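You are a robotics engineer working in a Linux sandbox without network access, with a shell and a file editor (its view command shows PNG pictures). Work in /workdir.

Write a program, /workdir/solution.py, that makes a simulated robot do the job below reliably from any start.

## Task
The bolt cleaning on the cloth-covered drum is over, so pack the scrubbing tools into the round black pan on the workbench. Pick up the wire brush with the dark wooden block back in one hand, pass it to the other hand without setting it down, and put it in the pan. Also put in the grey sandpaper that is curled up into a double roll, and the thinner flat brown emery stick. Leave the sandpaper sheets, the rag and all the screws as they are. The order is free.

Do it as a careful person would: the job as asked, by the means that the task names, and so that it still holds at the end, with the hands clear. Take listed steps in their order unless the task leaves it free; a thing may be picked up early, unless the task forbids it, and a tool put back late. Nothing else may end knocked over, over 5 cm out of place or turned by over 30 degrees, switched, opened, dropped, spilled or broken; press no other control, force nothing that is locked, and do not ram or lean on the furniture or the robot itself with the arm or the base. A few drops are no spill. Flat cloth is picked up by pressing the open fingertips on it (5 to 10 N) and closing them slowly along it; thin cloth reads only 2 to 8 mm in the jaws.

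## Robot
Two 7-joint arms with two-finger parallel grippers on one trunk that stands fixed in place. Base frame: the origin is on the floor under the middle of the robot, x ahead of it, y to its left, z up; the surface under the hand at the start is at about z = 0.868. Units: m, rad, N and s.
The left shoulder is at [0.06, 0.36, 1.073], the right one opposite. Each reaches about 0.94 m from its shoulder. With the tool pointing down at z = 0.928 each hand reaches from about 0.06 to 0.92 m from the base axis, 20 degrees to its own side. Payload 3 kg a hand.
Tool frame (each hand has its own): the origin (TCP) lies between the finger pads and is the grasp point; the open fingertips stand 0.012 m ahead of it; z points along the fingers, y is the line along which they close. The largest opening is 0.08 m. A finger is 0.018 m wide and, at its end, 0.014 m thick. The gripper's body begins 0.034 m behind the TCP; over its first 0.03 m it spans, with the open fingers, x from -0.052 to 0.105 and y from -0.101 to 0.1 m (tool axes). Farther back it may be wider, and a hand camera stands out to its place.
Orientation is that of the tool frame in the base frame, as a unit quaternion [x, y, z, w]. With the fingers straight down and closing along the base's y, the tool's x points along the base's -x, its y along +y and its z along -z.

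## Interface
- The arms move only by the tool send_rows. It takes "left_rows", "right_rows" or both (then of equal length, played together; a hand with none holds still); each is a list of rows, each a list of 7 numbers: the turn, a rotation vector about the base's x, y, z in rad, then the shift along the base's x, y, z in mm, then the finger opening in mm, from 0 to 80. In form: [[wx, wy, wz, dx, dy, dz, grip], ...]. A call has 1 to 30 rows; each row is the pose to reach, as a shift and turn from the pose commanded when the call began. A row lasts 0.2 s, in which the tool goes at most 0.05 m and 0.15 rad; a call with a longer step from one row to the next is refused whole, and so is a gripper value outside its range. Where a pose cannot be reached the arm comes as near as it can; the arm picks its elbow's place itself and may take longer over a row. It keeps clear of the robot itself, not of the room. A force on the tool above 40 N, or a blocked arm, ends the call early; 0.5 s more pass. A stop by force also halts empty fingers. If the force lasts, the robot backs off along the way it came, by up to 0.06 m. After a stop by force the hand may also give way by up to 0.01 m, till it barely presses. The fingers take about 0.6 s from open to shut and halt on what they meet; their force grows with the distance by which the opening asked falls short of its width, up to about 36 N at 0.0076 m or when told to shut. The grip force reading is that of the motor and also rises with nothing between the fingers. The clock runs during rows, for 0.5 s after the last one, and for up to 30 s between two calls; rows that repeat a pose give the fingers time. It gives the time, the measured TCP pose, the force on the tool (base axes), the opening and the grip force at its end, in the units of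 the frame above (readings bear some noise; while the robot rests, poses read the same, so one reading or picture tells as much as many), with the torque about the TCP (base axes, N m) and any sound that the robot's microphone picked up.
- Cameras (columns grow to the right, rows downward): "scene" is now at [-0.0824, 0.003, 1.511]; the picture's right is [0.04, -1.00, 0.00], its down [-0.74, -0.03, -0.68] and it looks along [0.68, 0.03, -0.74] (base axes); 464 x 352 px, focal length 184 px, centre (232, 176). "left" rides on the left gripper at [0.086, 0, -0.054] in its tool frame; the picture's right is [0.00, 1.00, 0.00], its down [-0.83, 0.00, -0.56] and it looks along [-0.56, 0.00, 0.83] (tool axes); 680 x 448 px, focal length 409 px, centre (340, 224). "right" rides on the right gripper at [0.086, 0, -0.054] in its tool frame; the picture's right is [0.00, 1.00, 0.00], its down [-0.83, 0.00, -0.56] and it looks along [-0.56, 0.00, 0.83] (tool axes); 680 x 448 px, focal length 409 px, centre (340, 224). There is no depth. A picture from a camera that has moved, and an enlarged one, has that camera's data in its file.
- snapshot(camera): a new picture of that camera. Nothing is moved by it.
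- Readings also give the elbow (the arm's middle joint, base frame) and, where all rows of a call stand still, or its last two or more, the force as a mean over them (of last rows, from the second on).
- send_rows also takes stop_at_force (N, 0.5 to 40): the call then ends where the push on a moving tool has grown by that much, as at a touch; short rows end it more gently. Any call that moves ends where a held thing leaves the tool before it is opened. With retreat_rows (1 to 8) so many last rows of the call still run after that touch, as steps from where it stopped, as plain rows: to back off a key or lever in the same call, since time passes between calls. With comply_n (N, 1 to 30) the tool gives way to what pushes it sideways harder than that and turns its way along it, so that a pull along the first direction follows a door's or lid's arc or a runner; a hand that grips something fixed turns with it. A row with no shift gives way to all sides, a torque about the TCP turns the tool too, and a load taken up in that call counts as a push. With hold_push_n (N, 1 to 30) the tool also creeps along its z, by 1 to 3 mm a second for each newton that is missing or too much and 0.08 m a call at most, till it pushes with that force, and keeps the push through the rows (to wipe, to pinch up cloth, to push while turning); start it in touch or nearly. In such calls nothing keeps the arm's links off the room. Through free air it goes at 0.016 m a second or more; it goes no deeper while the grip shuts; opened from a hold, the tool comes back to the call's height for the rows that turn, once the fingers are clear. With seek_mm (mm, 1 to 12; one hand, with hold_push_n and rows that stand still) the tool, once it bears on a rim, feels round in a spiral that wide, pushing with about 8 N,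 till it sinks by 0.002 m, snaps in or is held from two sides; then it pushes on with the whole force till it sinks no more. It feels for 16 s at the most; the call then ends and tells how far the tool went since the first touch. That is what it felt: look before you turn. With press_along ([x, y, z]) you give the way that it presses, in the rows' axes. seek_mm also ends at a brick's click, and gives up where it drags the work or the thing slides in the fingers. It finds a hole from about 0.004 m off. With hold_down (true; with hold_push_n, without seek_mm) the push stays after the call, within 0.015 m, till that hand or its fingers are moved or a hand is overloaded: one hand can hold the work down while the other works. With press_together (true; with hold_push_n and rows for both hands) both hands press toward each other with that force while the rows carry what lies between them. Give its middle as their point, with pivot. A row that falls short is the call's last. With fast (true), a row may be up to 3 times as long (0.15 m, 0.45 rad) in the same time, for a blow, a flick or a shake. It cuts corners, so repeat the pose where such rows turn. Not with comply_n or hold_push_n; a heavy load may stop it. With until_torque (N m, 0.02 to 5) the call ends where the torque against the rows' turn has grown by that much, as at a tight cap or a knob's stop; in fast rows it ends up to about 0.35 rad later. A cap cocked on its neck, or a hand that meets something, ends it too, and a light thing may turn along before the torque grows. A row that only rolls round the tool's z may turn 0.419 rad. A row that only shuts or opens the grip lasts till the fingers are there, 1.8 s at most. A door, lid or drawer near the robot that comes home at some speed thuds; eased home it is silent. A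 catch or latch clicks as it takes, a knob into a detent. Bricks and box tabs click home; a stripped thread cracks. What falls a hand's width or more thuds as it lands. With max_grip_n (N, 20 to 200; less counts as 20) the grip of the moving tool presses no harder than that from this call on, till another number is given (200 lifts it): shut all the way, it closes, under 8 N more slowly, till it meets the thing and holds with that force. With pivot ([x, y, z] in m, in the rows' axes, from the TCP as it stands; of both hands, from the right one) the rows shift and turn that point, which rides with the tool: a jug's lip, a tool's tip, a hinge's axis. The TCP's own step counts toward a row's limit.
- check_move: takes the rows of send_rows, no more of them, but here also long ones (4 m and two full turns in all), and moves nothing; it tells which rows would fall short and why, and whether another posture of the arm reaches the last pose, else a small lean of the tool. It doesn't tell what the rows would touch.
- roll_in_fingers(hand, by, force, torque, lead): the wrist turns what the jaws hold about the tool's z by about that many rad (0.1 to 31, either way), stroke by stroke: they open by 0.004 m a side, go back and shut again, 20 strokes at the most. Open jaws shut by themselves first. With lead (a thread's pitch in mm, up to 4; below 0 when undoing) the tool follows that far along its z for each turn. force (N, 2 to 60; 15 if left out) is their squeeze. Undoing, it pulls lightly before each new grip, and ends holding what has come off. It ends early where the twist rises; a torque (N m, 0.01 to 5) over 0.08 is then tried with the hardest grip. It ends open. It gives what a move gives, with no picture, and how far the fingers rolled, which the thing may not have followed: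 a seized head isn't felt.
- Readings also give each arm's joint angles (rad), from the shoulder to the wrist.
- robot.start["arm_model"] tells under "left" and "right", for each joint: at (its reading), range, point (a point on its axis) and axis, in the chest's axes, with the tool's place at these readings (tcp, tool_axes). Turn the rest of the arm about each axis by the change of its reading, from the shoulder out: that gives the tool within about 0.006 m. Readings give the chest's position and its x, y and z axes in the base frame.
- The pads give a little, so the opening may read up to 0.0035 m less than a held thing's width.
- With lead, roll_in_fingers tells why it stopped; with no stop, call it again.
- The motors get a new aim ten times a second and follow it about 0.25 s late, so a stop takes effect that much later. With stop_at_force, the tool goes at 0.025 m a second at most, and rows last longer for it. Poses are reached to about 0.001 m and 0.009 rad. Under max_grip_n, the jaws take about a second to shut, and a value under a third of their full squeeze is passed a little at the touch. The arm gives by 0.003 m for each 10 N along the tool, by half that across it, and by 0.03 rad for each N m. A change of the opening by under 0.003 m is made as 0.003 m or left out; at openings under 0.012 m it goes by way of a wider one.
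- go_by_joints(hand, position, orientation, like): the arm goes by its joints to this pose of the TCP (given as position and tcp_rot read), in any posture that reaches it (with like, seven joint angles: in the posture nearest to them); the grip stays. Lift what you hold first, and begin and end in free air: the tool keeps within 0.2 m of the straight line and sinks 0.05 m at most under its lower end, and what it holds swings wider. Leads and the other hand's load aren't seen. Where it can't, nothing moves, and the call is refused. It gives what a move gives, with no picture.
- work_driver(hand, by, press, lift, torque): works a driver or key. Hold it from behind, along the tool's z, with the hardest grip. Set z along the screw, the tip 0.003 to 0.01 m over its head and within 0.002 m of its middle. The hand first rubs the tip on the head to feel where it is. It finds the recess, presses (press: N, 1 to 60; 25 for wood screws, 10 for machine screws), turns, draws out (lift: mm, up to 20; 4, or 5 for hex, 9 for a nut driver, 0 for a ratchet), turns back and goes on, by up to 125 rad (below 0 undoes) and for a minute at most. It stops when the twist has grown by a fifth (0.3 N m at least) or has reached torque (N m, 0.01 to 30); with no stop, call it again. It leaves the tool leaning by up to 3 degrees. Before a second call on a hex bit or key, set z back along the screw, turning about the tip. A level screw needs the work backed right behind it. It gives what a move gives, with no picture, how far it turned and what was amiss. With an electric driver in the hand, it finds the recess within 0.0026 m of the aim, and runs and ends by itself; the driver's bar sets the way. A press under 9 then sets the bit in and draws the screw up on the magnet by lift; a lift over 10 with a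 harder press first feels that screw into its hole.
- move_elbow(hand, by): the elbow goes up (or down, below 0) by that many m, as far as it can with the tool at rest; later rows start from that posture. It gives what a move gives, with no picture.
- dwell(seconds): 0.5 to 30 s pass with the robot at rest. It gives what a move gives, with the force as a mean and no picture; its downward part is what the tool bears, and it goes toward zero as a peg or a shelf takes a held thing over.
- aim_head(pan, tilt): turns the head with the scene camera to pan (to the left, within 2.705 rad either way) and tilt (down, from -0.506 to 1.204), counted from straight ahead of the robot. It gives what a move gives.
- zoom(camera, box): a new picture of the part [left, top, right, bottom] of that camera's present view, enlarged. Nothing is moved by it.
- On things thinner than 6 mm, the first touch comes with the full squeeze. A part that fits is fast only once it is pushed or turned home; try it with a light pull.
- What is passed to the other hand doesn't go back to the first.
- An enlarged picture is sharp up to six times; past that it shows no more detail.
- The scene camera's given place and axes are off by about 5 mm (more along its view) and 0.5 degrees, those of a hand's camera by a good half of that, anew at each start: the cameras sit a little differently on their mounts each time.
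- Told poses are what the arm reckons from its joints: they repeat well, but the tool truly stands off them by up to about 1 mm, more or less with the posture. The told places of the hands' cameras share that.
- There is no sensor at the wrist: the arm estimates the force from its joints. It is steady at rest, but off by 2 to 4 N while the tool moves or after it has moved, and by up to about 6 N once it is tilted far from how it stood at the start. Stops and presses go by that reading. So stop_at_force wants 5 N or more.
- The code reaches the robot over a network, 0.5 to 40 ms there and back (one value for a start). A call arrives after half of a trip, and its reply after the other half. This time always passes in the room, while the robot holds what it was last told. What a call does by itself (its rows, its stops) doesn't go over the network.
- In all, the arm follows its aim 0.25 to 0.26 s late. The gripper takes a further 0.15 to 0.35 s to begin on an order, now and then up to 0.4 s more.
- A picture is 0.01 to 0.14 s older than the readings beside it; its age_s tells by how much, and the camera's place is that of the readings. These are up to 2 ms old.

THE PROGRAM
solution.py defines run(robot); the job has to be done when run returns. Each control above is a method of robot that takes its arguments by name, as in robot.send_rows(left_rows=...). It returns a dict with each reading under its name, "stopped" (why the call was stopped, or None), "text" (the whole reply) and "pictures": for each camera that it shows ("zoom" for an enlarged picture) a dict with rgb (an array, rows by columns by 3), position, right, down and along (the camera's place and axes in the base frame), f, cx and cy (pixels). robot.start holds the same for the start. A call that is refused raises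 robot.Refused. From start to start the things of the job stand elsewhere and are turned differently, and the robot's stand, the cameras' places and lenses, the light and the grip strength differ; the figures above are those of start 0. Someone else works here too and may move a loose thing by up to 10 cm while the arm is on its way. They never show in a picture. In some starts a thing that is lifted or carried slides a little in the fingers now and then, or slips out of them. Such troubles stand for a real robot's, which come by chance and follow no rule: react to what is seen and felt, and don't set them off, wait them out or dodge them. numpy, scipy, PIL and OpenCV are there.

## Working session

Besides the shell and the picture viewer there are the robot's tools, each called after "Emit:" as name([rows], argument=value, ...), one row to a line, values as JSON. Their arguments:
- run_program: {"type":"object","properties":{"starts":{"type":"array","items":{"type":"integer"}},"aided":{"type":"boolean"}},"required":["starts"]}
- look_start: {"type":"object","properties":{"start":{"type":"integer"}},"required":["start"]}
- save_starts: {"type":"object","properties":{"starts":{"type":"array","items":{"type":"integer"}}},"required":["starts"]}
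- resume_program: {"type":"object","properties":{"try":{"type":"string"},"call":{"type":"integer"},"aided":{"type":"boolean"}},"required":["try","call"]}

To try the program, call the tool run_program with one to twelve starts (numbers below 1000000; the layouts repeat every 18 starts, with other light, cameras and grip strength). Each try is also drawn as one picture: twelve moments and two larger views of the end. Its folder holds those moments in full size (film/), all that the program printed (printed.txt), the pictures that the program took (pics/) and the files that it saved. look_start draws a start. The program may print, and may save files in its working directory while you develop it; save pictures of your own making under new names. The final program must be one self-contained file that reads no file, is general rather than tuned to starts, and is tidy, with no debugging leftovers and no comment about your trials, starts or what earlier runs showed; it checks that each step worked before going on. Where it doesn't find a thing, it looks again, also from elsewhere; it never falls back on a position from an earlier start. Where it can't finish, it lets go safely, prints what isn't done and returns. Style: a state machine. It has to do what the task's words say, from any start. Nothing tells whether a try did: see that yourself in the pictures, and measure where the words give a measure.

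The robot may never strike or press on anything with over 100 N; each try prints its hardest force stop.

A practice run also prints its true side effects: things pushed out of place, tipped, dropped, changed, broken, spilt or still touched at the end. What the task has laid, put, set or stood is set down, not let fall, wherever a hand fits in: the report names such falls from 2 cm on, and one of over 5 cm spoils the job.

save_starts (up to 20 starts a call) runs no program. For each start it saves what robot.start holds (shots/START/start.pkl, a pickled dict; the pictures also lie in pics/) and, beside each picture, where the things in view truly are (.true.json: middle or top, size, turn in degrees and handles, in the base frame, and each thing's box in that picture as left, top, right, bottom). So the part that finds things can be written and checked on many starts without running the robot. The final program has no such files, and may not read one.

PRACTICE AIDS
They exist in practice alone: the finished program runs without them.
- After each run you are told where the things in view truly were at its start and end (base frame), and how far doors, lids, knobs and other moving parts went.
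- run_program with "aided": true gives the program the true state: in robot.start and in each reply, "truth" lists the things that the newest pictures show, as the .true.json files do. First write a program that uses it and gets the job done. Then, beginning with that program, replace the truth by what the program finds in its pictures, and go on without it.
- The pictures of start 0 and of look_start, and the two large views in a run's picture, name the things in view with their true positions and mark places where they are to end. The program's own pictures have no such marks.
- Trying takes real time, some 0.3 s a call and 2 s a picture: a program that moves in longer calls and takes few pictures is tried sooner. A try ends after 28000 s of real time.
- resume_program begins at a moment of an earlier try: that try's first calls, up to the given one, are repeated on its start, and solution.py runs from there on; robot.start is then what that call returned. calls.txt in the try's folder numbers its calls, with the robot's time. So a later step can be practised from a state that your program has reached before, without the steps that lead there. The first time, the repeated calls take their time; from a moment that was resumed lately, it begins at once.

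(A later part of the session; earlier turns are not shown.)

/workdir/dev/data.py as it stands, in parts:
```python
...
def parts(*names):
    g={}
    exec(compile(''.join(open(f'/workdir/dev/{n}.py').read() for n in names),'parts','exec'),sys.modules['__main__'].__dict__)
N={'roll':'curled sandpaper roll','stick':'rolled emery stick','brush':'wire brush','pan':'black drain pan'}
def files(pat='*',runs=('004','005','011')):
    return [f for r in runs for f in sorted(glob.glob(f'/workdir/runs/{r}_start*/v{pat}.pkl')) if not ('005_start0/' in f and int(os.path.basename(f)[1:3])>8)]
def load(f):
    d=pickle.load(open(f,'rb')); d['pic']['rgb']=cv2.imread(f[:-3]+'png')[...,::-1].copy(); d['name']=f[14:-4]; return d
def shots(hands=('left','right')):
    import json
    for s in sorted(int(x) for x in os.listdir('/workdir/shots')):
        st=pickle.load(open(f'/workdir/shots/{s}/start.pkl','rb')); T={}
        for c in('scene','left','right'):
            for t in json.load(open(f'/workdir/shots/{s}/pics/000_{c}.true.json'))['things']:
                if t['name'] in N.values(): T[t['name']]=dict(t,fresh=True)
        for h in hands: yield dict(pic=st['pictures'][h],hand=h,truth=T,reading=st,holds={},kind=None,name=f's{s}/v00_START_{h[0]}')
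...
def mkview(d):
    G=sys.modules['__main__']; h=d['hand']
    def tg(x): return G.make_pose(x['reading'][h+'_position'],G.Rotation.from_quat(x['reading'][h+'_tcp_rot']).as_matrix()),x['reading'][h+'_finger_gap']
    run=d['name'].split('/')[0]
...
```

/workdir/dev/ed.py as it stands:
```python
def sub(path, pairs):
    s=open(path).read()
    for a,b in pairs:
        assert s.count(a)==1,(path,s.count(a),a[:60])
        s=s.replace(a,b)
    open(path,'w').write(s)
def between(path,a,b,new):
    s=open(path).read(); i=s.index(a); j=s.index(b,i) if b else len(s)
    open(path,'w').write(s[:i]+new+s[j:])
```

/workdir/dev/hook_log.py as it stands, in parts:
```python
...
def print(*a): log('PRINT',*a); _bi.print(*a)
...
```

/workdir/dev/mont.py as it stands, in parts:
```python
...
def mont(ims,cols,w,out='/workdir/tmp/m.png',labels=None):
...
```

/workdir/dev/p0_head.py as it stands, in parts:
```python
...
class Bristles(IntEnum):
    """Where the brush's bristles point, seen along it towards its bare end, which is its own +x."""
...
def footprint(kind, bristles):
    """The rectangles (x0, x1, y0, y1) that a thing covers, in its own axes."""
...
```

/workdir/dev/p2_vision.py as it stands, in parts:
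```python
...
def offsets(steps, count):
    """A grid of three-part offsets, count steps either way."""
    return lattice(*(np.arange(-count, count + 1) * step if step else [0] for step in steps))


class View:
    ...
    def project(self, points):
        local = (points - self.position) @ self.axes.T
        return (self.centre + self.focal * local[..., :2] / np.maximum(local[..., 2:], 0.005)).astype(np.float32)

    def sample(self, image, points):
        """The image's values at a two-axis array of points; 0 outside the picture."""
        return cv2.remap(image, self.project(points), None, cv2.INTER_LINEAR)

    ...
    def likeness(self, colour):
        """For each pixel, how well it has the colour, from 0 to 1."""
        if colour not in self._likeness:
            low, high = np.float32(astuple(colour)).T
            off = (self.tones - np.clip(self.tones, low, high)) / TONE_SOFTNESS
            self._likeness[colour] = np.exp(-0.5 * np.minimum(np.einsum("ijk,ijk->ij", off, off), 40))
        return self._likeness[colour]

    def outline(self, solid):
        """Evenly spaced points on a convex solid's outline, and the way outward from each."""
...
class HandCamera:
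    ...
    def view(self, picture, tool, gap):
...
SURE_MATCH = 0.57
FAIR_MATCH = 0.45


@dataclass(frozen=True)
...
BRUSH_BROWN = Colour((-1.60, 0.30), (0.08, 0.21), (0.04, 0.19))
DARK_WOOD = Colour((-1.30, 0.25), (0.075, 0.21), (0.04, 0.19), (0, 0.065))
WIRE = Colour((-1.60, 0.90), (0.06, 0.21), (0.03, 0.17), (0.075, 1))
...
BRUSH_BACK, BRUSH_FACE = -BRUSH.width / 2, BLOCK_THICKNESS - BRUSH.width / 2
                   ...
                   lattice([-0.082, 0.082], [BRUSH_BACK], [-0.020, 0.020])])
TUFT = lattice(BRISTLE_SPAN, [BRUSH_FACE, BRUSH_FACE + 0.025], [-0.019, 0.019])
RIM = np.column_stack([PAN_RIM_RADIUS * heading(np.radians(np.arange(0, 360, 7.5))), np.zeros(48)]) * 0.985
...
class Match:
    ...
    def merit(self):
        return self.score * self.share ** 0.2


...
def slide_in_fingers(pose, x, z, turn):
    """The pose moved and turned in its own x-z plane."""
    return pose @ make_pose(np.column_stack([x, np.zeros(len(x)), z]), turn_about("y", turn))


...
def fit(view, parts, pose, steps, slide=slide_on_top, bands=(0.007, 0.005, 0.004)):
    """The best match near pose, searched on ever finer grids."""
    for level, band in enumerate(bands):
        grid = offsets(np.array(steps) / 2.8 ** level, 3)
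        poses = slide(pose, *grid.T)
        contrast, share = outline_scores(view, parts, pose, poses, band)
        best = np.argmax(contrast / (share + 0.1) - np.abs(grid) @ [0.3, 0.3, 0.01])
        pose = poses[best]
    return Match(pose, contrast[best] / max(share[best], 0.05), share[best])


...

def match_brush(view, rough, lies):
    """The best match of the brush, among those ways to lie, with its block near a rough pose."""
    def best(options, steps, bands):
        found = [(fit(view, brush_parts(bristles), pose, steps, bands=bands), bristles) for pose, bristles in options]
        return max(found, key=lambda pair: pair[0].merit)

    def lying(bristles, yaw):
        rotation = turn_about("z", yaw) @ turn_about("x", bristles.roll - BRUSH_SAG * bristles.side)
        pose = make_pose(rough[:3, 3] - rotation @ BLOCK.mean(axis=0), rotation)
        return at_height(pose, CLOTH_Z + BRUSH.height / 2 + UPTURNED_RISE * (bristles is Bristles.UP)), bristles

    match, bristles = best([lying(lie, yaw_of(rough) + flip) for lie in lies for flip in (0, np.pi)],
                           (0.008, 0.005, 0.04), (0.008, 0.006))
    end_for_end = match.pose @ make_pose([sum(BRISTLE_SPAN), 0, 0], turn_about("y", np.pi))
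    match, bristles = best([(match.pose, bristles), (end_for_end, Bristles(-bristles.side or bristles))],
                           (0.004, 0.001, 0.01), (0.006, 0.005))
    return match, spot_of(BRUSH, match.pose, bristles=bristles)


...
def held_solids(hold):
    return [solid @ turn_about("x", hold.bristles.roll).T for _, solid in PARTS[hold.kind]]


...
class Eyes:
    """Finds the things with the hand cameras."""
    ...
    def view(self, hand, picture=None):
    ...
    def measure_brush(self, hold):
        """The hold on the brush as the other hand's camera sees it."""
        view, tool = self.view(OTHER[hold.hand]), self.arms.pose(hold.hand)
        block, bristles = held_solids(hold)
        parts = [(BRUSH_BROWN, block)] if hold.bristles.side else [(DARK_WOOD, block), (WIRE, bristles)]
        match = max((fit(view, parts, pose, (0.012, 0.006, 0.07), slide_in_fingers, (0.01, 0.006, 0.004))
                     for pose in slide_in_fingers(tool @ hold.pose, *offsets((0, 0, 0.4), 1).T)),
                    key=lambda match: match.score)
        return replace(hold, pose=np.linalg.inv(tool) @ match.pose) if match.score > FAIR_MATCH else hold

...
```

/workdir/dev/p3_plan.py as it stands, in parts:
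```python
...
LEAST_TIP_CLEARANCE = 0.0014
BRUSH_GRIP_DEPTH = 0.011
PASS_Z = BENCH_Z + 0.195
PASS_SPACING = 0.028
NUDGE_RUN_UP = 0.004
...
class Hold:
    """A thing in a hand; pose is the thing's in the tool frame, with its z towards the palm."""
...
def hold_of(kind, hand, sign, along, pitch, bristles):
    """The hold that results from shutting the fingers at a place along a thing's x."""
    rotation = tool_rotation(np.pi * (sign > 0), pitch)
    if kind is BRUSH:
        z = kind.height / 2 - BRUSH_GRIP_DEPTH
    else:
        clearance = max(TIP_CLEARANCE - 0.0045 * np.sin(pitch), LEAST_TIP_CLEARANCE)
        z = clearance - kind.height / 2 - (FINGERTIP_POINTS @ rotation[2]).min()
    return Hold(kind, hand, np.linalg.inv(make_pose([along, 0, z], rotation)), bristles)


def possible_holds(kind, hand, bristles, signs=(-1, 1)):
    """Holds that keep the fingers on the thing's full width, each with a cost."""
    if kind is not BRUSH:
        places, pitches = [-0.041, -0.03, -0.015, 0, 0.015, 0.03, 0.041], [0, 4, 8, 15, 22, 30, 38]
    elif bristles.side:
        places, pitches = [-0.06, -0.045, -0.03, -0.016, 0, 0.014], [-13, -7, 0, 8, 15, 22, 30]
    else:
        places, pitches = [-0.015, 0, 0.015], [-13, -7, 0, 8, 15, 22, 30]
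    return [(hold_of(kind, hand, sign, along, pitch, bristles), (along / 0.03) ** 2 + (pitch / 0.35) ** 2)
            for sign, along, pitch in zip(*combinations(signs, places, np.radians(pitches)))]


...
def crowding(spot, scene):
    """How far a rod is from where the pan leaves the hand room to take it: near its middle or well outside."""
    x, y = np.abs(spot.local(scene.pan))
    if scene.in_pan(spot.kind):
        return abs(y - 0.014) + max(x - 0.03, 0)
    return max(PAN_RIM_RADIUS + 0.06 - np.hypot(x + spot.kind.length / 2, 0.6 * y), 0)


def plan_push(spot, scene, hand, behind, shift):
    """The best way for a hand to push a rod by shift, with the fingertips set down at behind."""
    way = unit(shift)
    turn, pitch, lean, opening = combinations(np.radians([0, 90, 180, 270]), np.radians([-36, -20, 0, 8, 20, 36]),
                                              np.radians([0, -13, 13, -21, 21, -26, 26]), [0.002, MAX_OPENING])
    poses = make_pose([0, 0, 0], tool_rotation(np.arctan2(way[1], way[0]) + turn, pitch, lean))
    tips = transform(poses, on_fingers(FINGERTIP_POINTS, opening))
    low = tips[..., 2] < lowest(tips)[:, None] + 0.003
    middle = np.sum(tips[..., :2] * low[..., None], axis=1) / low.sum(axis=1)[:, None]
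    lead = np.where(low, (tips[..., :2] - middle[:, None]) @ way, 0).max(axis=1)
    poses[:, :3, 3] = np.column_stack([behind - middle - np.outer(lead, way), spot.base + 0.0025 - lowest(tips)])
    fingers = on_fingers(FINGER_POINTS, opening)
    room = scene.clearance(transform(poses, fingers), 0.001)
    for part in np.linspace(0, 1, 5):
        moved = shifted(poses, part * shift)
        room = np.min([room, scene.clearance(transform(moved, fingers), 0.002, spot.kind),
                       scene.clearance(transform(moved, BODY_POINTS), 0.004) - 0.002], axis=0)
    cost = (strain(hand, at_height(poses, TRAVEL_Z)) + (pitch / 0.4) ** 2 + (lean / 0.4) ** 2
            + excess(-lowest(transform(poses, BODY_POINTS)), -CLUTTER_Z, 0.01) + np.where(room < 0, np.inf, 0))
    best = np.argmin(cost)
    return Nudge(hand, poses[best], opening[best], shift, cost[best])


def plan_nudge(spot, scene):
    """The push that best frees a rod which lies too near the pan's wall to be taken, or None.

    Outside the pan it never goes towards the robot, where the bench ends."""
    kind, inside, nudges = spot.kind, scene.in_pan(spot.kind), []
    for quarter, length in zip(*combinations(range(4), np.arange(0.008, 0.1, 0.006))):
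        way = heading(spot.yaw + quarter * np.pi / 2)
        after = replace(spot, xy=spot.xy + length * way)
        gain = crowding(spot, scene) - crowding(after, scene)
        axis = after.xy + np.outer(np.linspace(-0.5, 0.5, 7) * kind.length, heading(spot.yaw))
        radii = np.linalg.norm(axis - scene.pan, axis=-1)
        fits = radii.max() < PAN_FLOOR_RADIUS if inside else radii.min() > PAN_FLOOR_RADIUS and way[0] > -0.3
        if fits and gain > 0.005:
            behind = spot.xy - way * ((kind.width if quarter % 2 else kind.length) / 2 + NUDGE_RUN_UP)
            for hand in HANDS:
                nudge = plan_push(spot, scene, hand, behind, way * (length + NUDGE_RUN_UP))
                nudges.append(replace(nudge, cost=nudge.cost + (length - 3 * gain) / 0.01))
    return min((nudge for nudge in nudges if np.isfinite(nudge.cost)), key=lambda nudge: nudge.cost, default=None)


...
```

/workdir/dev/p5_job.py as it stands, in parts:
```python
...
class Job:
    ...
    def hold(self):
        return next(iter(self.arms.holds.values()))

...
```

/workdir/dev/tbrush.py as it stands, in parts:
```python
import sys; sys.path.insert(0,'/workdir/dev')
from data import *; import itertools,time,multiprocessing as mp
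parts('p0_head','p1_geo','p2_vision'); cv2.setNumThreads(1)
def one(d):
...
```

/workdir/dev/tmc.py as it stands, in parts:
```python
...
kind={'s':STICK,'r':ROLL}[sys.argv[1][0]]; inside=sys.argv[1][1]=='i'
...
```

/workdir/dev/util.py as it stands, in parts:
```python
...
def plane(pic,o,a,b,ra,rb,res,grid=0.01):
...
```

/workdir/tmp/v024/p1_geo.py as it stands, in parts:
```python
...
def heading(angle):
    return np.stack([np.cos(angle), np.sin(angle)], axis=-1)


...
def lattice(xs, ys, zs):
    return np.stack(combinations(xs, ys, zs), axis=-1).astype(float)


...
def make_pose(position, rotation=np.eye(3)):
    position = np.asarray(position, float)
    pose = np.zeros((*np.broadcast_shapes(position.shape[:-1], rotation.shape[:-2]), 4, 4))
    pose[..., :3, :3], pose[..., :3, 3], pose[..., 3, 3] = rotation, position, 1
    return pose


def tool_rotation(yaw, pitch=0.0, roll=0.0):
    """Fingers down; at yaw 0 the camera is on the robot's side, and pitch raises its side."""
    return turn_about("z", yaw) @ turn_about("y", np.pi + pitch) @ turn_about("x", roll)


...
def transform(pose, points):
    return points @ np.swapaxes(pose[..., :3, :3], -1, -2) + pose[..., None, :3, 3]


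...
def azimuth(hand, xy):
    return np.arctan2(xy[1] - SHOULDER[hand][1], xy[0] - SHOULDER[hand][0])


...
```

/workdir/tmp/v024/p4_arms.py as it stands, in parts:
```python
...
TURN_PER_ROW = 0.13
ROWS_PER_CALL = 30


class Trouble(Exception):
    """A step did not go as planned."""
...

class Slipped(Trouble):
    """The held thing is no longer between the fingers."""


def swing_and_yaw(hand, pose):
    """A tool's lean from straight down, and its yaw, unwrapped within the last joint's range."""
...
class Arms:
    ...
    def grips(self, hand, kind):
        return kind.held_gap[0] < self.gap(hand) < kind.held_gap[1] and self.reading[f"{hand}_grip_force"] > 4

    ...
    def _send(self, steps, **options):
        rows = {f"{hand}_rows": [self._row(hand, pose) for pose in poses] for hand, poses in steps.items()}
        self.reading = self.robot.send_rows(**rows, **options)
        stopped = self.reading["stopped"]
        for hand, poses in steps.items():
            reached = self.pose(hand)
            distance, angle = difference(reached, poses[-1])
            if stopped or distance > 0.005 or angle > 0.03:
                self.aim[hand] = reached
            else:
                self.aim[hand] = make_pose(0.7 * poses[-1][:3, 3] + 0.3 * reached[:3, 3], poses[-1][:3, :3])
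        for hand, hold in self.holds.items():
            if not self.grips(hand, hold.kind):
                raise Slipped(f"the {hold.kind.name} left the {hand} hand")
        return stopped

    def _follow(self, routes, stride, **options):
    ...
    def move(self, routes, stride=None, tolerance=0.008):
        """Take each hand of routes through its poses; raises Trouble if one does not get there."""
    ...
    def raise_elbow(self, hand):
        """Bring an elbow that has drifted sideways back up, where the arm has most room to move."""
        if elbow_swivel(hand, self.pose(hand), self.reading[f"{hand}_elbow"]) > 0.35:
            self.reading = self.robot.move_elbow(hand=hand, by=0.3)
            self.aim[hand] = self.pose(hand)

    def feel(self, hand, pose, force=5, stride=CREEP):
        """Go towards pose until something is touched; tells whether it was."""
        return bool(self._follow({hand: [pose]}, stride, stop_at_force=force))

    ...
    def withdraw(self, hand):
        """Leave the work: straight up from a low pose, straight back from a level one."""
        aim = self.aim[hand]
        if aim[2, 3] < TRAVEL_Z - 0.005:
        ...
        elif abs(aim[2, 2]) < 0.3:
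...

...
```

View /workdir/tmp/m.png

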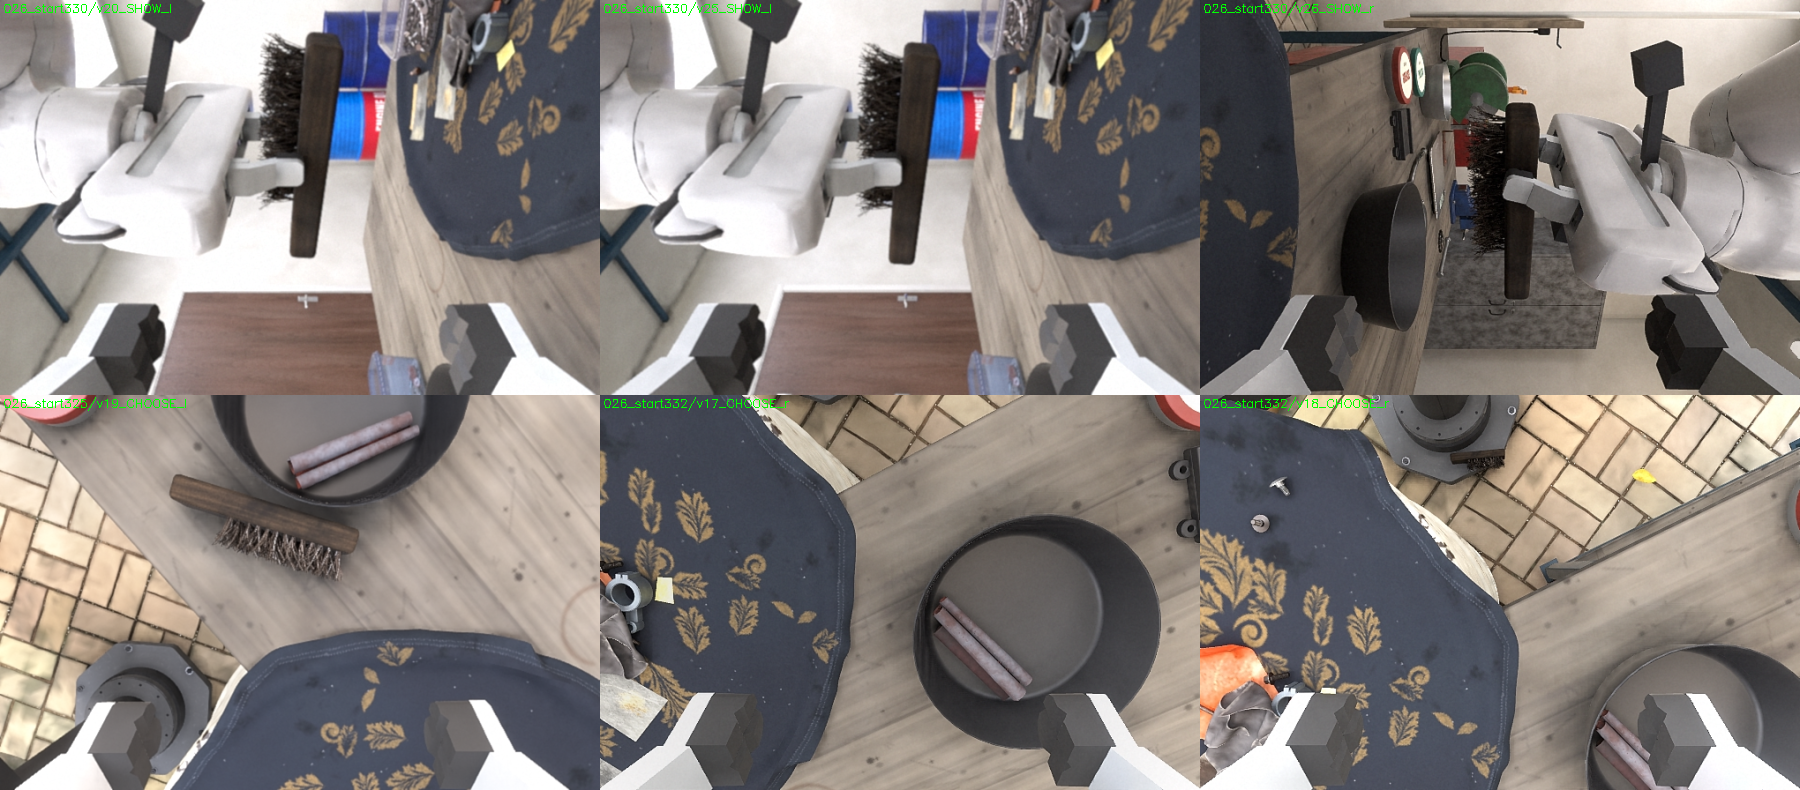

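```bash
cd /workdir && cat dev/tbrush.py; cat > dev/tmeas.py <<'E'
import sys; sys.path.insert(0,'/workdir/dev')
from data import *; from mont import mont
parts('p0_head','p1_geo','p2_vision','p3_plan')
class A: pass
ims=[];labs=[]; rng=np.random.default_rng(0)
for f in sorted(sum([glob.glob(f'/workdir/runs/{a}*/v*SHOW*.pkl') for a in sys.argv[2:]],[])):
    d=load(f); h=OTHER[d['hand']]
    if h not in d['holds']: continue
    _,pose,b=d['holds'][h]; hold=Hold(BRUSH,h,pose,Bristles(b))
    if sys.argv[1]=='flat' and hold.bristles.side: continue
    v=mkview(d); tool=make_pose(d['reading'][h+'_position'],Rotation.from_quat(d['reading'][h+'_tcp_rot']).as_matrix())
    e=Eyes.__new__(Eyes); e.view=lambda hand:v; e.arms=A(); e.arms.pose=lambda hand:tool
    t=d['truth'].get('wire brush'); out=[]; r0=None
    for k in range(4):
        h0=hold if k==0 else replace(hold,pose=slide_in_fingers(r0.pose,*(rng.uniform(-1,1,(3,1))*[[0.025],[0.01],[0.3]]))[0])
        r=e.measure_brush(h0); r0=r0 or r; T=tool@r.pose
        ref=np.array(t['centre']) if t and t['fresh'] else (tool@r0.pose)[:3,3]
        out.append('none' if r is h0 else str(np.round((T[:3,3]-ref)@T[:3,:3]*1000).astype(int)))
    print(d['name'],b,*out)
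    im=d['pic']['rgb'][...,::-1].copy(); ev=np.uint8(200*np.dstack([v.likeness(BRUSH_BROWN),v.likeness(WIRE),v.likeness(DARK_WOOD)]))
    for sol in held_solids(hold):
        for p in v.project(v.outline(transform(tool@r0.pose,sol))[0]):
            for x in(im,ev): cv2.circle(x,tuple(int(round(a)) for a in p),1,(0,255,0),-1)
    ims+=[im,ev]; labs+=[d['name'],'']
mont(ims[:16],4,480,labels=labs[:16])
E
python3 dev/tmeas.py flat 02
```

```text
import sys; sys.path.insert(0,'/workdir/dev')
from data import *; import itertools,time,multiprocessing as mp
parts('p0_head','p1_geo','p2_vision'); cv2.setNumThreads(1)
def one(d):
    if isinstance(d,str): d=load(d)
    t=d['truth'].get(N['brush'])
    if t is None or any(h[0]==BRUSH.name for h in d['holds'].values()) or 'PASS' in d['name'] or 'GRASP' in d['name']: return None
    v=mkview(d); tp=make_pose(t['centre'],turn_about('z',np.radians(t['yaw'])))
    vis=v.sample(v.visible,v.outline(transform(tp,BLOCK))[0][None]).mean()*t['fresh']
    lie='side' if 45<t['tilt']<135 else 'down' if t['tilt']<=45 else 'up'
    ms=sorted([(m.merit if is_believable(m,s,None) else -1,m.score,m.share,*(tp[:2,:2].T@(s.xy-tp[:2,3])*1000),np.degrees(wrap(s.yaw-np.radians(t['yaw']),np.pi)),int(s.bristles)) for m,s in matches(v,BRUSH)],reverse=True)
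    return dict(name=d['name'],lie=lie,vis=vis,ms=ms,dist=np.linalg.norm(v.position-tp[:3,3]))
if __name__=='__main__':
    runs=sys.argv[1:]
    with mp.Pool(2) as p: R=[r for r in p.imap(one,itertools.chain(files(runs=runs),shots() if 's' in runs else []),4) if r]
    np.set_printoptions(precision=2,suppress=True,linewidth=200); pickle.dump(R,open('/workdir/tmp/tb.pkl','wb'))
    L={1:'side',-1:'side',2:'up',-2:'down'}
    for lie in('side','up','down'):
        tp=[];bad=[];miss=[];mg=[]
        for r in R:
            if r['lie']!=lie: continue
            ok=lambda m:abs(m[3])<25 and abs(m[4])<15 and abs(m[5])<12 and L[m[6]]==lie
            m=r['ms'][0] if r['ms'] else [-1]
            if m[0]>0:
                (tp if ok(m) else bad).append((r['name'],np.array(m)))
                if ok(m): mg.append(m[0]-max([x[0] for x in r['ms'] if not ok(x)]+[0]))
            elif r['vis']>0.93 and r['dist']<0.58: miss.append((r['name'],np.array(m)))
        if not tp: continue
        A=np.array([t[1] for t in tp]); print('==',lie,len(tp),'score',np.percentile(A[:,1],[0,10,50]),'margin',np.percentile(mg,[0,10,50]),'err',A[:,3:6].mean(0),A[:,3:6].std(0),abs(A[:,3:6]).max(0))
        for b in bad[:10]: print(' BAD',*b)
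        print(' miss',len(miss))
        for b in miss[:8]: print(' miss',*b)
025_start324/v22_SHOW_r 0 none none none none
026_start328/v21_SHOW_l 2 [ 6 -1  1] [ 5 -1  1] [ 4 -1  1] none
026_start328/v22_SHOW_r -2 [ 5 -1  1] [ 5 -1  1] [ 5 -1  1] [ 4 -1  1]
026_start330/v20_SHOW_l 2 [ 5  1 -2] [ 5  1 -2] [ 4  1 -2] [ 4  1 -2]
026_start330/v21_SHOW_l 2 [ 5  0 -1] [ 4  0 -1] [-39   0  -1] [ 5  0 -1]
026_start330/v22_SHOW_l 2 [ 5  1 -1] [5 1 0] [4 1 0] [ 5  1 -1]
026_start330/v25_SHOW_l 2 [-43   0   1] [-42   0   1] [8 0 0] [-43   0   1]
026_start330/v26_SHOW_r -2 none none none none
```

View /workdir/tmp/m.png

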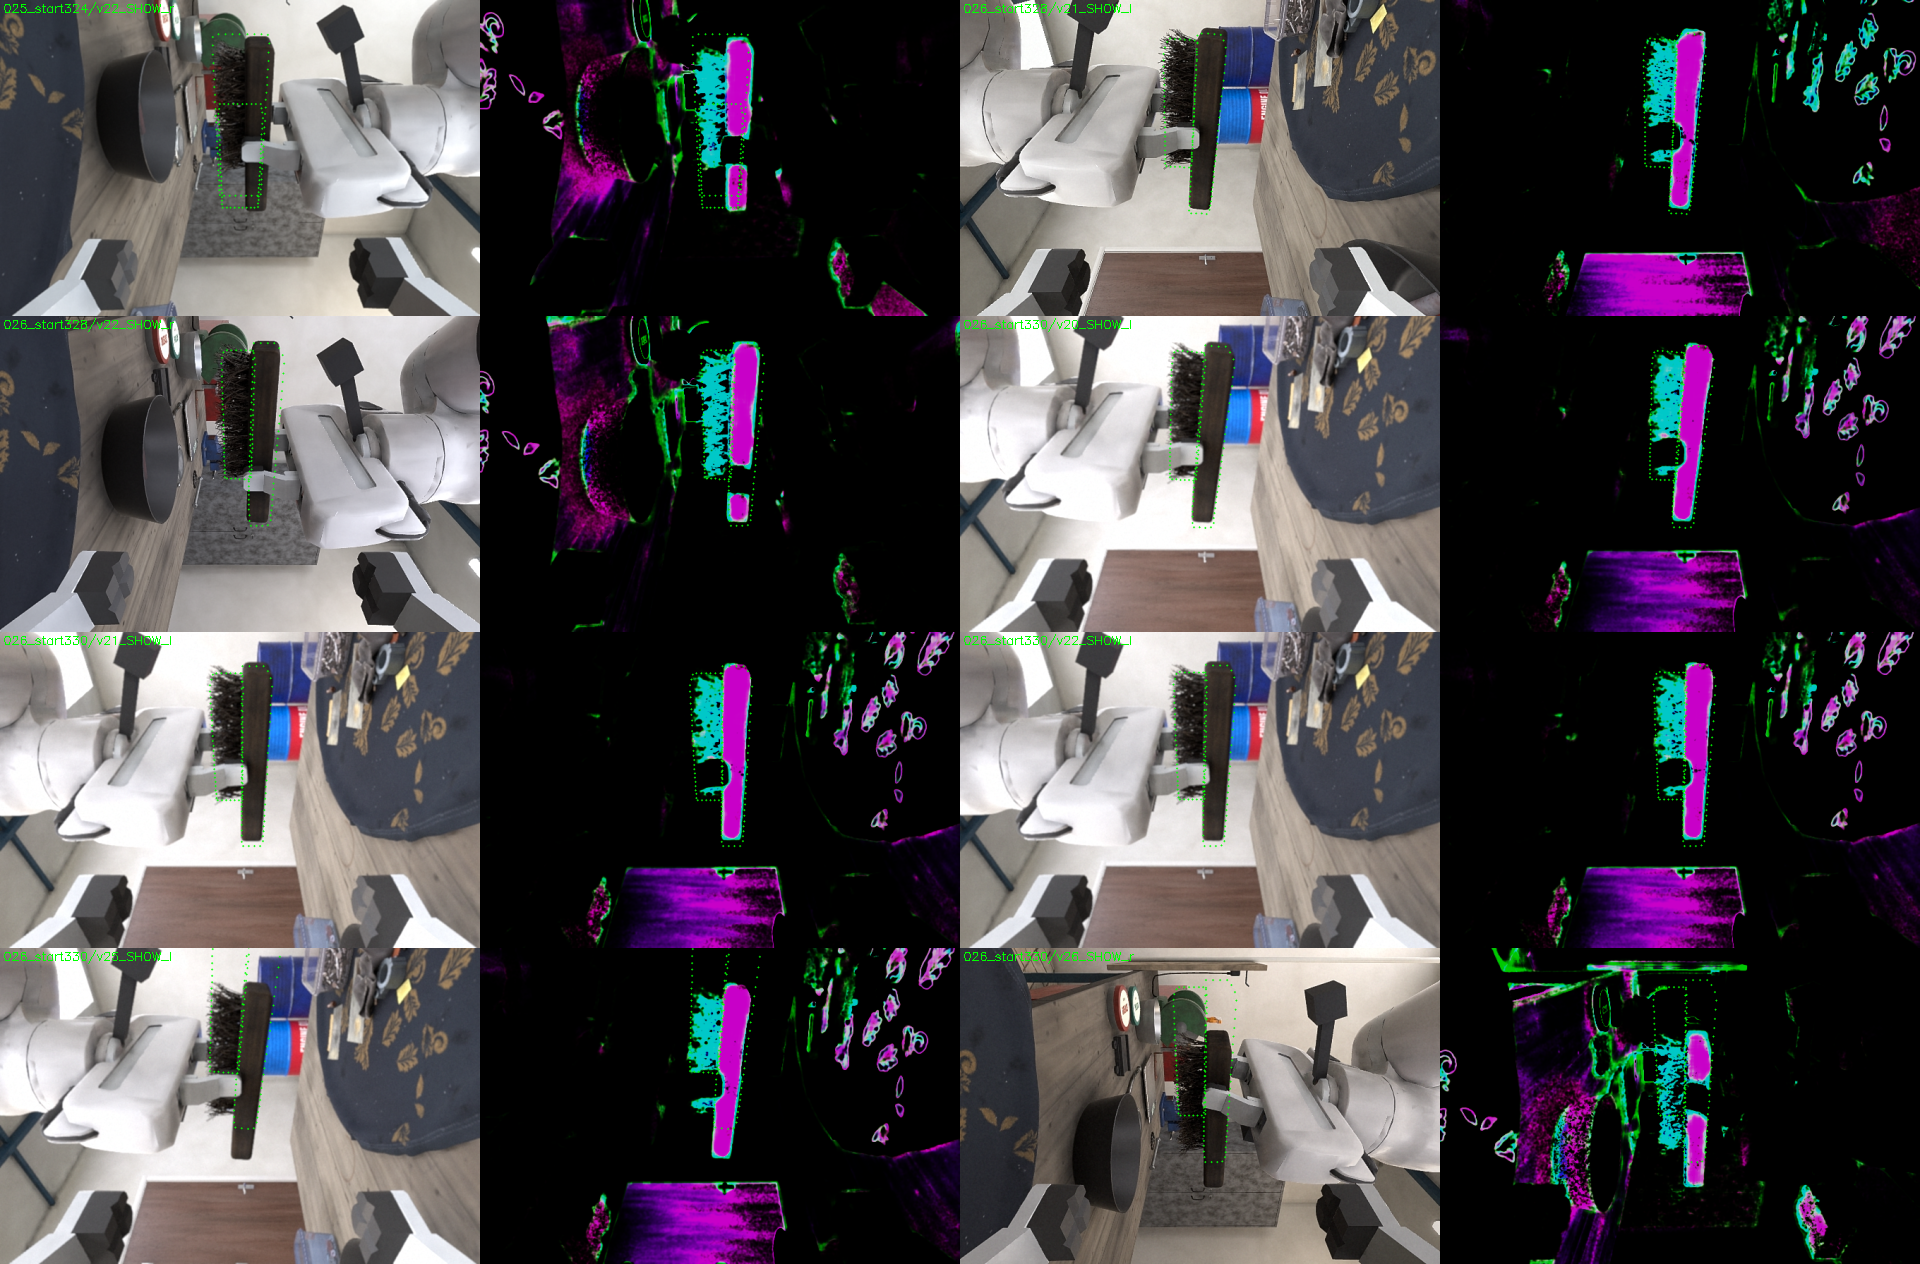

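```bash
cd /workdir && mkdir -p tmp/v026 && cp dev/p*.py tmp/v026/ && cat dev/tvis.py dev/tvis_rep.py && (time python3 dev/tbrush.py 026 025 023 015) 2>&1 | cut -c1-200
```

```text
import sys; sys.path.insert(0,'/workdir/dev')
from data import *; import itertools,time,multiprocessing as mp
parts('p0_head','p1_geo','p2_vision'); cv2.setNumThreads(1)
K={'roll':ROLL,'stick':STICK,'brush':BRUSH,'pan':PAN}
def one(d):
    if isinstance(d,str): d=load(d)
    if 'PASS' in d['name'] or 'GRASP' in d['name']: return []
    t0=time.time(); v=mkview(d); rows=[]
    for k,kind in K.items():
        if any(h[0]==kind.name for h in d['holds'].values()): continue
        t=d['truth'].get(N[k]); t1=time.time()
        if t is None: continue
        tp=make_pose([*t['centre'][:2],PAN_RIM_Z if kind is PAN else t['centre'][2]],turn_about('z',np.radians(t['yaw'])))
        vis=v.sample(v.visible,v.outline(transform(tp,PARTS[kind][0][1]))[0][None]).mean()
        ms=[(m.score,m.share,*(tp[:2,:2].T@(s.xy-tp[:2,3])*1000),np.degrees(wrap(s.yaw-np.radians(t['yaw']),2*np.pi if kind is BRUSH else np.pi)),s.bristles,*s.xy) for m,s in matches(v,kind)]
        pan=d['truth'].get(N['pan']); inp=kind is not PAN and pan is not None and np.linalg.norm(np.subtract(pan['centre'],t['centre'])[:2])<0.09
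        rows.append(dict(name=d['name'],k=k,vis=vis,ms=ms,inp=inp,t=time.time()-t1,dist=np.linalg.norm(v.position-tp[:3,3])))
    return rows
if __name__=='__main__':
    with mp.Pool(2) as p: R=[r for rs in p.imap(one,itertools.chain(files(),shots()),8) for r in rs]
    pickle.dump(R,open('/workdir/tmp/tvis.pkl','wb'))
import pickle,numpy as np
R=pickle.load(open('/workdir/tmp/tvis.pkl','rb')); np.set_printoptions(precision=2,suppress=True,linewidth=200)
for k in('roll','stick','brush','pan'):
    rs=[r for r in R if r['k']==k]; tp=[];fp=[];miss=[]
    for r in rs:
        good=[m for m in r['ms'] if abs(m[2])<25 and abs(m[3])<15 and (k=='pan' or abs(m[4])<12)]
        fp+=[(m[0],r['name'],m) for m in r['ms'] if m not in good and m[1]>0.8 and not(good and max(good)[0]>m[0] and np.hypot(m[2],m[3])<90)]
        if r['vis']>0.85 and r['dist']<0.58 and not(r['inp'] and 'INSPECT' not in r['name']):
            if good: tp.append((max(good)[0],r['name'],max(good)))
            else: miss.append((r['name'],round(r['dist'],2)))
    A=np.array([t[2] for t in tp])
    print('==',k,len(tp),'time %.2f'%np.mean([r['t'] for r in rs]),'score',np.percentile(A[:,0],[0,2,10,50]),'err mean',A[:,2:5].mean(0),'sd',A[:,2:5].std(0),'max',abs(A[:,2:5]).max(0))
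    print(' miss',len(miss),miss[:8])
    for t in sorted(tp)[:4]: print(' low',t[1],np.array(t[2]))
    for t in sorted(fp)[::-1][:5]: print(' FP ',t[1],np.array(t[2]))
== side 89 score [0.54 0.64 0.79] margin [0.54 0.64 0.78] err [ 1.89 -0.18 -0.09] [2.43 1.4  0.75] [7.29 3.62 2.42]
 BAD 026_start327/v14_APPROACH_r [  0.7    0.71   0.9  -40.25  -0.05   0.56   1.  ]
 BAD 026_start327/v15_APPROACH_r [  0.67   0.68   0.91 -46.42   0.17  -0.01   1.  ]
 miss 0
== up 87 score [0.54 0.65 0.73] margin [0.53 0.64 0.73] err [3.39 0.46 0.41] [1.82 1.19 1.6 ] [7.85 2.76 6.49]
 miss 2
 miss 025_start327/v52_CHOOSE_l [-1.    0.52  1.    0.47 -0.14 -1.32  2.  ]
 miss 025_start327/v63_CHOOSE_l [-1.    0.49  1.    3.2  -0.39 -1.08  2.  ]
== down 5 score [0.65 0.72 0.95] margin [0.63 0.7  0.95] err [ 0.52 -0.41  0.09] [3.11 0.9  0.5 ] [4.43 1.41 0.74]
 miss 4
 miss 026_start330/v28_INSPECT_l [-1.    0.59  1.   -3.59  2.53  2.02 -2.  ]
 miss 026_start330/v29_INSPECT_l [-1.    0.61  1.   -3.58 -2.88 -2.6  -2.  ]
 miss 026_start330/v30_INSPECT_l [-1.    0.62  1.   -3.2  -1.59 -2.23 -2.  ]
 miss 026_start330/v31_INSPECT_l [-1.    0.59  1.   -3.88  1.24  1.65 -2.  ]

real	1m56.172s
user	3m47.315s
sys	0m2.635s
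```

```bash
cd /workdir && python3 - <<'E'
import sys; sys.path.insert(0,'dev')
from ed import *
sub('dev/p2_vision.py',[
("FAIR_MATCH = 0.45\n","FAIR_MATCH = 0.45\nUNSEEN_MATCH = 0.35\n"),
("        best = np.argmax(contrast / (share + 0.1) - np.abs(grid) @ [0.3, 0.3, 0.01])\n",
 "        best = np.argmax(contrast + UNSEEN_MATCH * (1 - share) - np.abs(grid) @ [0.3, 0.3, 0.01] * share)\n"),
("        return self.score * self.share ** 0.2\n","        return self.score * self.share + UNSEEN_MATCH * (1 - self.share)\n"),
("TUFT = lattice(","BARE_END = lattice(np.linspace(0.045, 0.075, 7), [(BRUSH_BACK + BRUSH_FACE) / 2], [-0.018, 0, 0.018])\nTUFT = lattice("),
('''def match_brush(view, rough, lies):''','''def bare_end_seen(view, pose):
    """From -1 to 1, whether there is wood where the brush's block should reach beyond the bristles."""
    wood = (2 * view.likeness(BRUSH_BROWN) - 1) * view.visible
    return view.sample(wood, transform(pose, BARE_END)[None]).mean()


def match_brush(view, rough, lies):'''),
("        return max(found, key=lambda pair: pair[0].merit)\n","        return max(found, key=lambda pair: pair[0].merit + 0.1 * bare_end_seen(view, pair[0].pose))\n"),
('''        block, bristles = held_solids(hold)
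        parts = [(BRUSH_BROWN, block)] if hold.bristles.side else [(DARK_WOOD, block), (WIRE, bristles)]
        match = max((fit(view, parts, pose, (0.012, 0.006, 0.07), slide_in_fingers, (0.01, 0.006, 0.004))
                     for pose in slide_in_fingers(tool @ hold.pose, *offsets((0, 0, 0.4), 1).T)),
                    key=lambda match: match.score)
''','''        block = (BRUSH_BROWN if hold.bristles.side else DARK_WOOD, held_solids(hold)[0])
        match = max((fit(view, [block], pose, (0.012, 0.006, 0.07), slide_in_fingers, (0.01, 0.007, 0.005))
                     for pose in slide_in_fingers(tool @ hold.pose, *offsets((0, 0, 0.4), 1).T)),
                    key=lambda match: match.merit)
'''),
])
sub('dev/tvis.py',[("itertools.chain(files(),shots())","itertools.chain(files(runs=sys.argv[1:]),shots())")])
E
python3 dev/tmeas.py all 026 025 015 | cut -c1-150; python3 dev/tbrush.py 026 025 023 015 | cut -c1-200
```

```text
025_start324/v17_SHOW_l -1 [-1 -1  0] [ 0 -1  0] [ 1 -1  0] [ 0 -1  0]
025_start324/v18_SHOW_r 1 [-1  0  1] [0 0 1] [0 0 1] [-1  0  1]
025_start324/v22_SHOW_r 0 none none none none
025_start326/v16_SHOW_l -1 [-1  0  1] [0 0 2] [0 0 2] [0 0 2]
025_start326/v17_SHOW_r 1 [-2  0 -1] [-2  0 -1] [-3  0 -2] [-2  0 -1]
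025_start326/v22_SHOW_r 1 [ 2  0 -1] [ 2  0 -1] [ 1  0 -1] [ 1  0 -1]
025_start328/v16_SHOW_l -1 [ 2 -1  3] [ 2 -1  3] [ 2 -1  3] [ 2 -1  3]
025_start329/v18_SHOW_l -1 [-3 -1  1] [-2 -1  1] [-2 -1  1] [-3 -1  1]
025_start329/v19_SHOW_r 1 [2 0 0] [1 0 0] [3 0 0] [3 0 0]
026_start325/v17_SHOW_l -1 [-2 -1  1] [-2 -1  1] [ 1 -1  1] [-2 -1  1]
026_start325/v18_SHOW_r 1 [-2 -1  0] [-2 -1  0] [-2 -1  0] [-2 -1  0]
026_start327/v16_SHOW_l 1 [-1 -1 -1] [ 0 -1 -1] [-1 -1 -1] [ 0 -1 -1]
026_start327/v17_SHOW_r -1 [-2 -1  1] [-1 -1  1] [-1 -1  1] [-2 -1  2]
026_start328/v21_SHOW_l 2 [ 2 -1  3] [-3 -1  3] [ 2 -1  3] [-3 -1  3]
026_start328/v22_SHOW_r -2 [ 3 -1 -1] [ 4 -1 -1] [ 3 -1 -1] [ 3 -1 -1]
026_start330/v20_SHOW_l 2 [3 1 0] [ 2  1 -2] [ 3  1 -2] [4 1 0]
026_start330/v21_SHOW_l 2 [2 0 1] [-5  0  1] [2 0 1] [3 0 0]
026_start330/v22_SHOW_l 2 [3 1 1] [-7  1  1] [4 1 0] [-6  1  1]
026_start330/v25_SHOW_l 2 [5 0 3] [-6  0  2] [-4  0  3] [2 0 2]
026_start330/v26_SHOW_r -2 [ 5 -1  1] [ 6 -1  0] [ 1 -1  0] [ 5 -1  1]
026_start331/v15_SHOW_l -1 [0 0 1] [0 0 1] [1 0 1] [0 0 0]
026_start331/v16_SHOW_r 1 [ 1 -1  0] [ 1 -1  0] [ 1 -1  0] [ 1 -1  1]
026_start331/v21_SHOW_r 1 [-1  1  1] [-2  1  1] [-2  1  1] [-1  1  1]
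026_start332/v15_SHOW_l -1 [ 0 -1  0] [ 1 -1  0] [ 1 -1  0] [ 0 -1  0]
026_start332/v16_SHOW_r 1 [-2 -1  0] [-1 -1  0] [-1 -1  0] [-2 -1  0]
== side 91 score [0.55 0.64 0.78] margin [0.55 0.64 0.77] err [ 1.85 -0.15 -0.09] [2.42 1.37 0.75] [7.29 3.62 2.42]
 miss 0
== up 88 score [0.54 0.65 0.73] margin [0.53 0.64 0.72] err [3.42 0.47 0.4 ] [1.85 1.2  1.58] [8.34 2.76 6.12]
 miss 2
 miss 025_start327/v52_CHOOSE_l [-1.    0.52  1.    0.47 -0.14 -1.32  2.  ]
 miss 025_start327/v63_CHOOSE_l [-1.    0.49  1.    3.2  -0.39 -1.08  2.  ]
== down 5 score [0.65 0.72 0.95] margin [0.61 0.67 0.95] err [ 0.52 -0.41  0.09] [3.11 0.9  0.5 ] [4.43 1.41 0.74]
 miss 4
 miss 026_start330/v28_INSPECT_l [-1.    0.59  1.   -3.59  2.53  2.02 -2.  ]
 miss 026_start330/v29_INSPECT_l [-1.    0.61  1.   -3.58 -2.88 -2.6  -2.  ]
 miss 026_start330/v30_INSPECT_l [-1.    0.62  1.   -3.2  -1.59 -2.23 -2.  ]
 miss 026_start330/v31_INSPECT_l [-1.    0.59  1.   -3.88  1.24  1.65 -2.  ]
```

```bash
cd /workdir && cat dev/tpan.py; (python3 dev/tvis.py 011 014 015 > tmp/tvis.out 2>&1 &) ; sleep 3; python3 - <<'E'
import sys; sys.path.insert(0,'dev')
from ed import *
sub('dev/p3_plan.py',[
("BRUSH_GRIP_DEPTH = 0.011\n","BRUSH_GRIP_DEPTH = 0.011\nUPTURNED_GRIP_DEPTH = 0.024\n"),
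("        z = kind.height / 2 - BRUSH_GRIP_DEPTH\n","        z = kind.height / 2 - (UPTURNED_GRIP_DEPTH if bristles is Bristles.UP else BRUSH_GRIP_DEPTH)\n"),
("places, pitches = [-0.015, 0, 0.015], [-13","places, pitches = [-0.05, -0.034, -0.017, 0, 0.017, 0.034], [-13"),
('''    """How far a rod is from where the pan leaves''','''    """How far a thing is from where the pan leaves'''),
("    return max(PAN_RIM_RADIUS + 0.06 - np.hypot(x + spot.kind.length / 2, 0.6 * y), 0)\n",
 "    grip_reach = 0 if spot.kind is BRUSH else spot.kind.length / 2\n    return max(PAN_RIM_RADIUS + 0.06 - np.hypot(x + grip_reach, 0.6 * y), 0)\n"),
("to push a rod by shift","to push a thing by shift"),
('''def plan_nudge(spot, scene):
    """The push that best frees a rod which''','''def plan_nudge(spot, scene, hands):
    """The push that best frees a thing which'''),
('''            behind = spot.xy - way * ((kind.width if quarter % 2 else kind.length) / 2 + NUDGE_RUN_UP)
            for hand in HANDS:''','''            behind = spot.xy - way * ((kind.width if quarter % 2 else kind.length) / 2 + NUDGE_RUN_UP)
            if quarter % 2 == 0:
                behind += np.mean(footprint(kind, spot.bristles)[0][2:]) * heading(spot.yaw + np.pi / 2)
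            for hand in hands:'''),
])
sub('dev/p4_arms.py',[
('''    def feel(self, hand''','''    def is_wound(self, hand):
        """Row by row the upper arm turns about itself, until the elbow would swing outward."""
        return abs(self.reading[f"{hand}_joint angles"][2]) > 0.5

    def go_upright(self, hand, position):
        """Take an empty hand, fingers down, to a position with the arm in an upright plane."""
        pose, turn = make_pose(position, tool_rotation(0.0)), -float(azimuth(hand, position))
        self.withdraw(hand)
        try:
            self.reading = self.robot.go_by_joints(hand=hand, position=pose[:3, 3].tolist(), orientation=[0, 1, 0, 0],
                                                   like=[turn, 0.2, 0, 1.6, 0, 1.35, turn])
        except self.robot.Refused:
            self.move({hand: [pose]}, tolerance=ANYWHERE_NEAR)
            self.raise_elbow(hand)
        self.aim[hand] = self.pose(hand)
        self._check_holds()

    def feel(self, hand'''),
('''        for hand, hold in self.holds.items():
            if not self.grips(hand, hold.kind):
                raise Slipped(f"the {hold.kind.name} left the {hand} hand")
        return stopped
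''','''        self._check_holds()
        return stopped

    def _check_holds(self):
        for hand, hold in self.holds.items():
            if not self.grips(hand, hold.kind):
                raise Trouble(f"the {hold.kind.name} left the {hand} hand")
'''),
('''

class Slipped(Trouble):
    """The held thing is no longer between the fingers."""
''',''),
("ROWS_PER_CALL = 30\n","ROWS_PER_CALL = 30\nANYWHERE_NEAR = np.inf\n"),
])
E
grep -n Slipped dev/*.py; cat dev/hook_drop.py dev/tmc.py
```

```text
import sys; sys.path.insert(0,'/workdir/dev')
from data import *
parts('p0_head','p1_geo','p2_vision')
import re
rng=np.random.default_rng(0); E=[]
for run in sorted(glob.glob('/workdir/runs/015*')):
    for l in open(run+'/log.txt'):
        m=re.match(r'\s+SEE black pan \[(.*?)\]',l)
        if m: xy=np.array(m[1].split(),float)
        m=re.search(r'PIC (v\d+_SET_DOWN_.)',l)
        if m:
            v=mkview(load(f'{run}/{m[1]}.pkl'))
            E.append([pan_offset(v,xy)]+[np.mean([pan_offset(v,xy+r*heading(a))<0.008 for a in np.arange(12)*np.pi/6]) for r in(0.004,0.012,0.02,0.03,0.05,0.08)])
E=np.array(E); print(np.round(E[:,0]*1000)); print(E[:,1:].mean(0))

# development only: opens the fingers once during a carry
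DROP=@DROP@
class DropSpy(Spy):
    def __init__(s,r):
        Spy.__init__(s,r); s.rng=np.random.default_rng(int(np.asarray(r.start['pictures']['left']['rgb']).sum()))
        name,s.when,lo,hi=DROP[s.rng.integers(len(DROP))]; s.victim={'s':STICK,'r':ROLL,'b':BRUSH}[name]; s.value=s.rng.uniform(lo,hi); s.rows=0
    def send_rows(s,**k):
        a=s.job.arms
        for h,hold in a.holds.items():
            rows=k.get(h+'_rows')
            if hold.kind is s.victim and rows:
                for i,row in enumerate(rows):
                    s.rows+=1; p=a.aim[h][:3,3]+np.array(row[3:6])/1000
                    if (s.rows>s.value if s.when=='rows' else s.state is State.CARRY and np.linalg.norm(p[:2]-s.job.scene.pan)<s.value):
                        s.victim=None; log('INJECT drop',hold.kind.name,s.state.name,'at',np.round(p-[*s.job.scene.pan,BENCH_Z],3))
                        Spy.send_rows(s,**{n:(v[:i+1] if n.endswith('rows') else v) for n,v in k.items()})
                        Spy.send_rows(s,**{h+'_rows':[[0]*6+[min(a.gap(h)*1000+12,80)]]*2})
                        return dict(Spy.send_rows(s,**{h+'_rows':[[0]*7]*8}),stopped='the held thing left the tool')
        return Spy.send_rows(s,**k)
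def run(robot):
    spy=DropSpy(robot); job=DevJob(spy); spy.job=job
    try: job.run()
    except Exception: log(_tb.format_exc()); raise
import sys; sys.path.insert(0,'/workdir/dev')
from tplan import *
rng=np.random.default_rng(int(sys.argv[3]) if len(sys.argv)>3 else 0)
kind={'s':STICK,'r':ROLL}[sys.argv[1][0]]; inside=sys.argv[1][1]=='i'
res=[]
for it in range(int(sys.argv[2])):
    s=rng.integers(18); sc=load(s)
    if kind is ROLL: sim(sc,(STICK,))
    del sc.spots[kind]
    while True:
        xy=sc.pan+(rng.uniform(-.07,.07,2) if inside else heading(rng.uniform(-2.2,0))*rng.uniform(.1,.2)); yaw=rng.uniform(0,np.pi)
        sp=Spot(kind,xy,yaw); pts=transform(sp.pose,lattice(np.linspace(-.5,.5,9)*kind.length,np.array([-.5,.5])*kind.width,[0]))
        r=np.linalg.norm(pts[:,:2]-sc.pan,axis=1)
        other=any((np.abs(o.local(pts))<[o.kind.length/2,o.kind.width/2]).all(1).any() for o in sc.spots.values() if o.kind is not PAN)
        if (r.max()<0.089 if inside else r.min()>0.091) and not other: break
    sc.update({kind:sp}); tr=[]; t=time.time()
    for n in range(4):
        sp=sc.spots[kind]; tr.append('(%.0f,%.0f)'%tuple(np.abs(sp.local(sc.pan))*1000))
        g=plan_grasp(sp,sc,HANDS,False)
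        if g: tr.append('grasp c%.0f'%g.cost); break
        nd=plan_nudge(sp,sc)
        if nd is None and BRUSH in sc.spots and not inside: del sc.spots[BRUSH]; tr.append('nobrush'); continue
        if nd is None: break
        tr.append('push o%.0f'%(nd.opening*1000)); sc.update({kind:replace(sp,xy=sp.xy+nd.shift-unit(nd.shift)*NUDGE_RUN_UP)})
    res.append((g is not None,n,g.cost if g else np.nan))
    if not g: print(s,np.round(sc.pan,2),np.round(xy-sc.pan,2),'yaw %.0f'%np.degrees(yaw),*tr,'%.1fs'%(time.time()-t))
res=np.array(res); print(sys.argv[1],'ok',res[:,0].mean(),'pushes',np.bincount(res[:,1].astype(int)),'median cost',np.nanmedian(res[:,2]))
```

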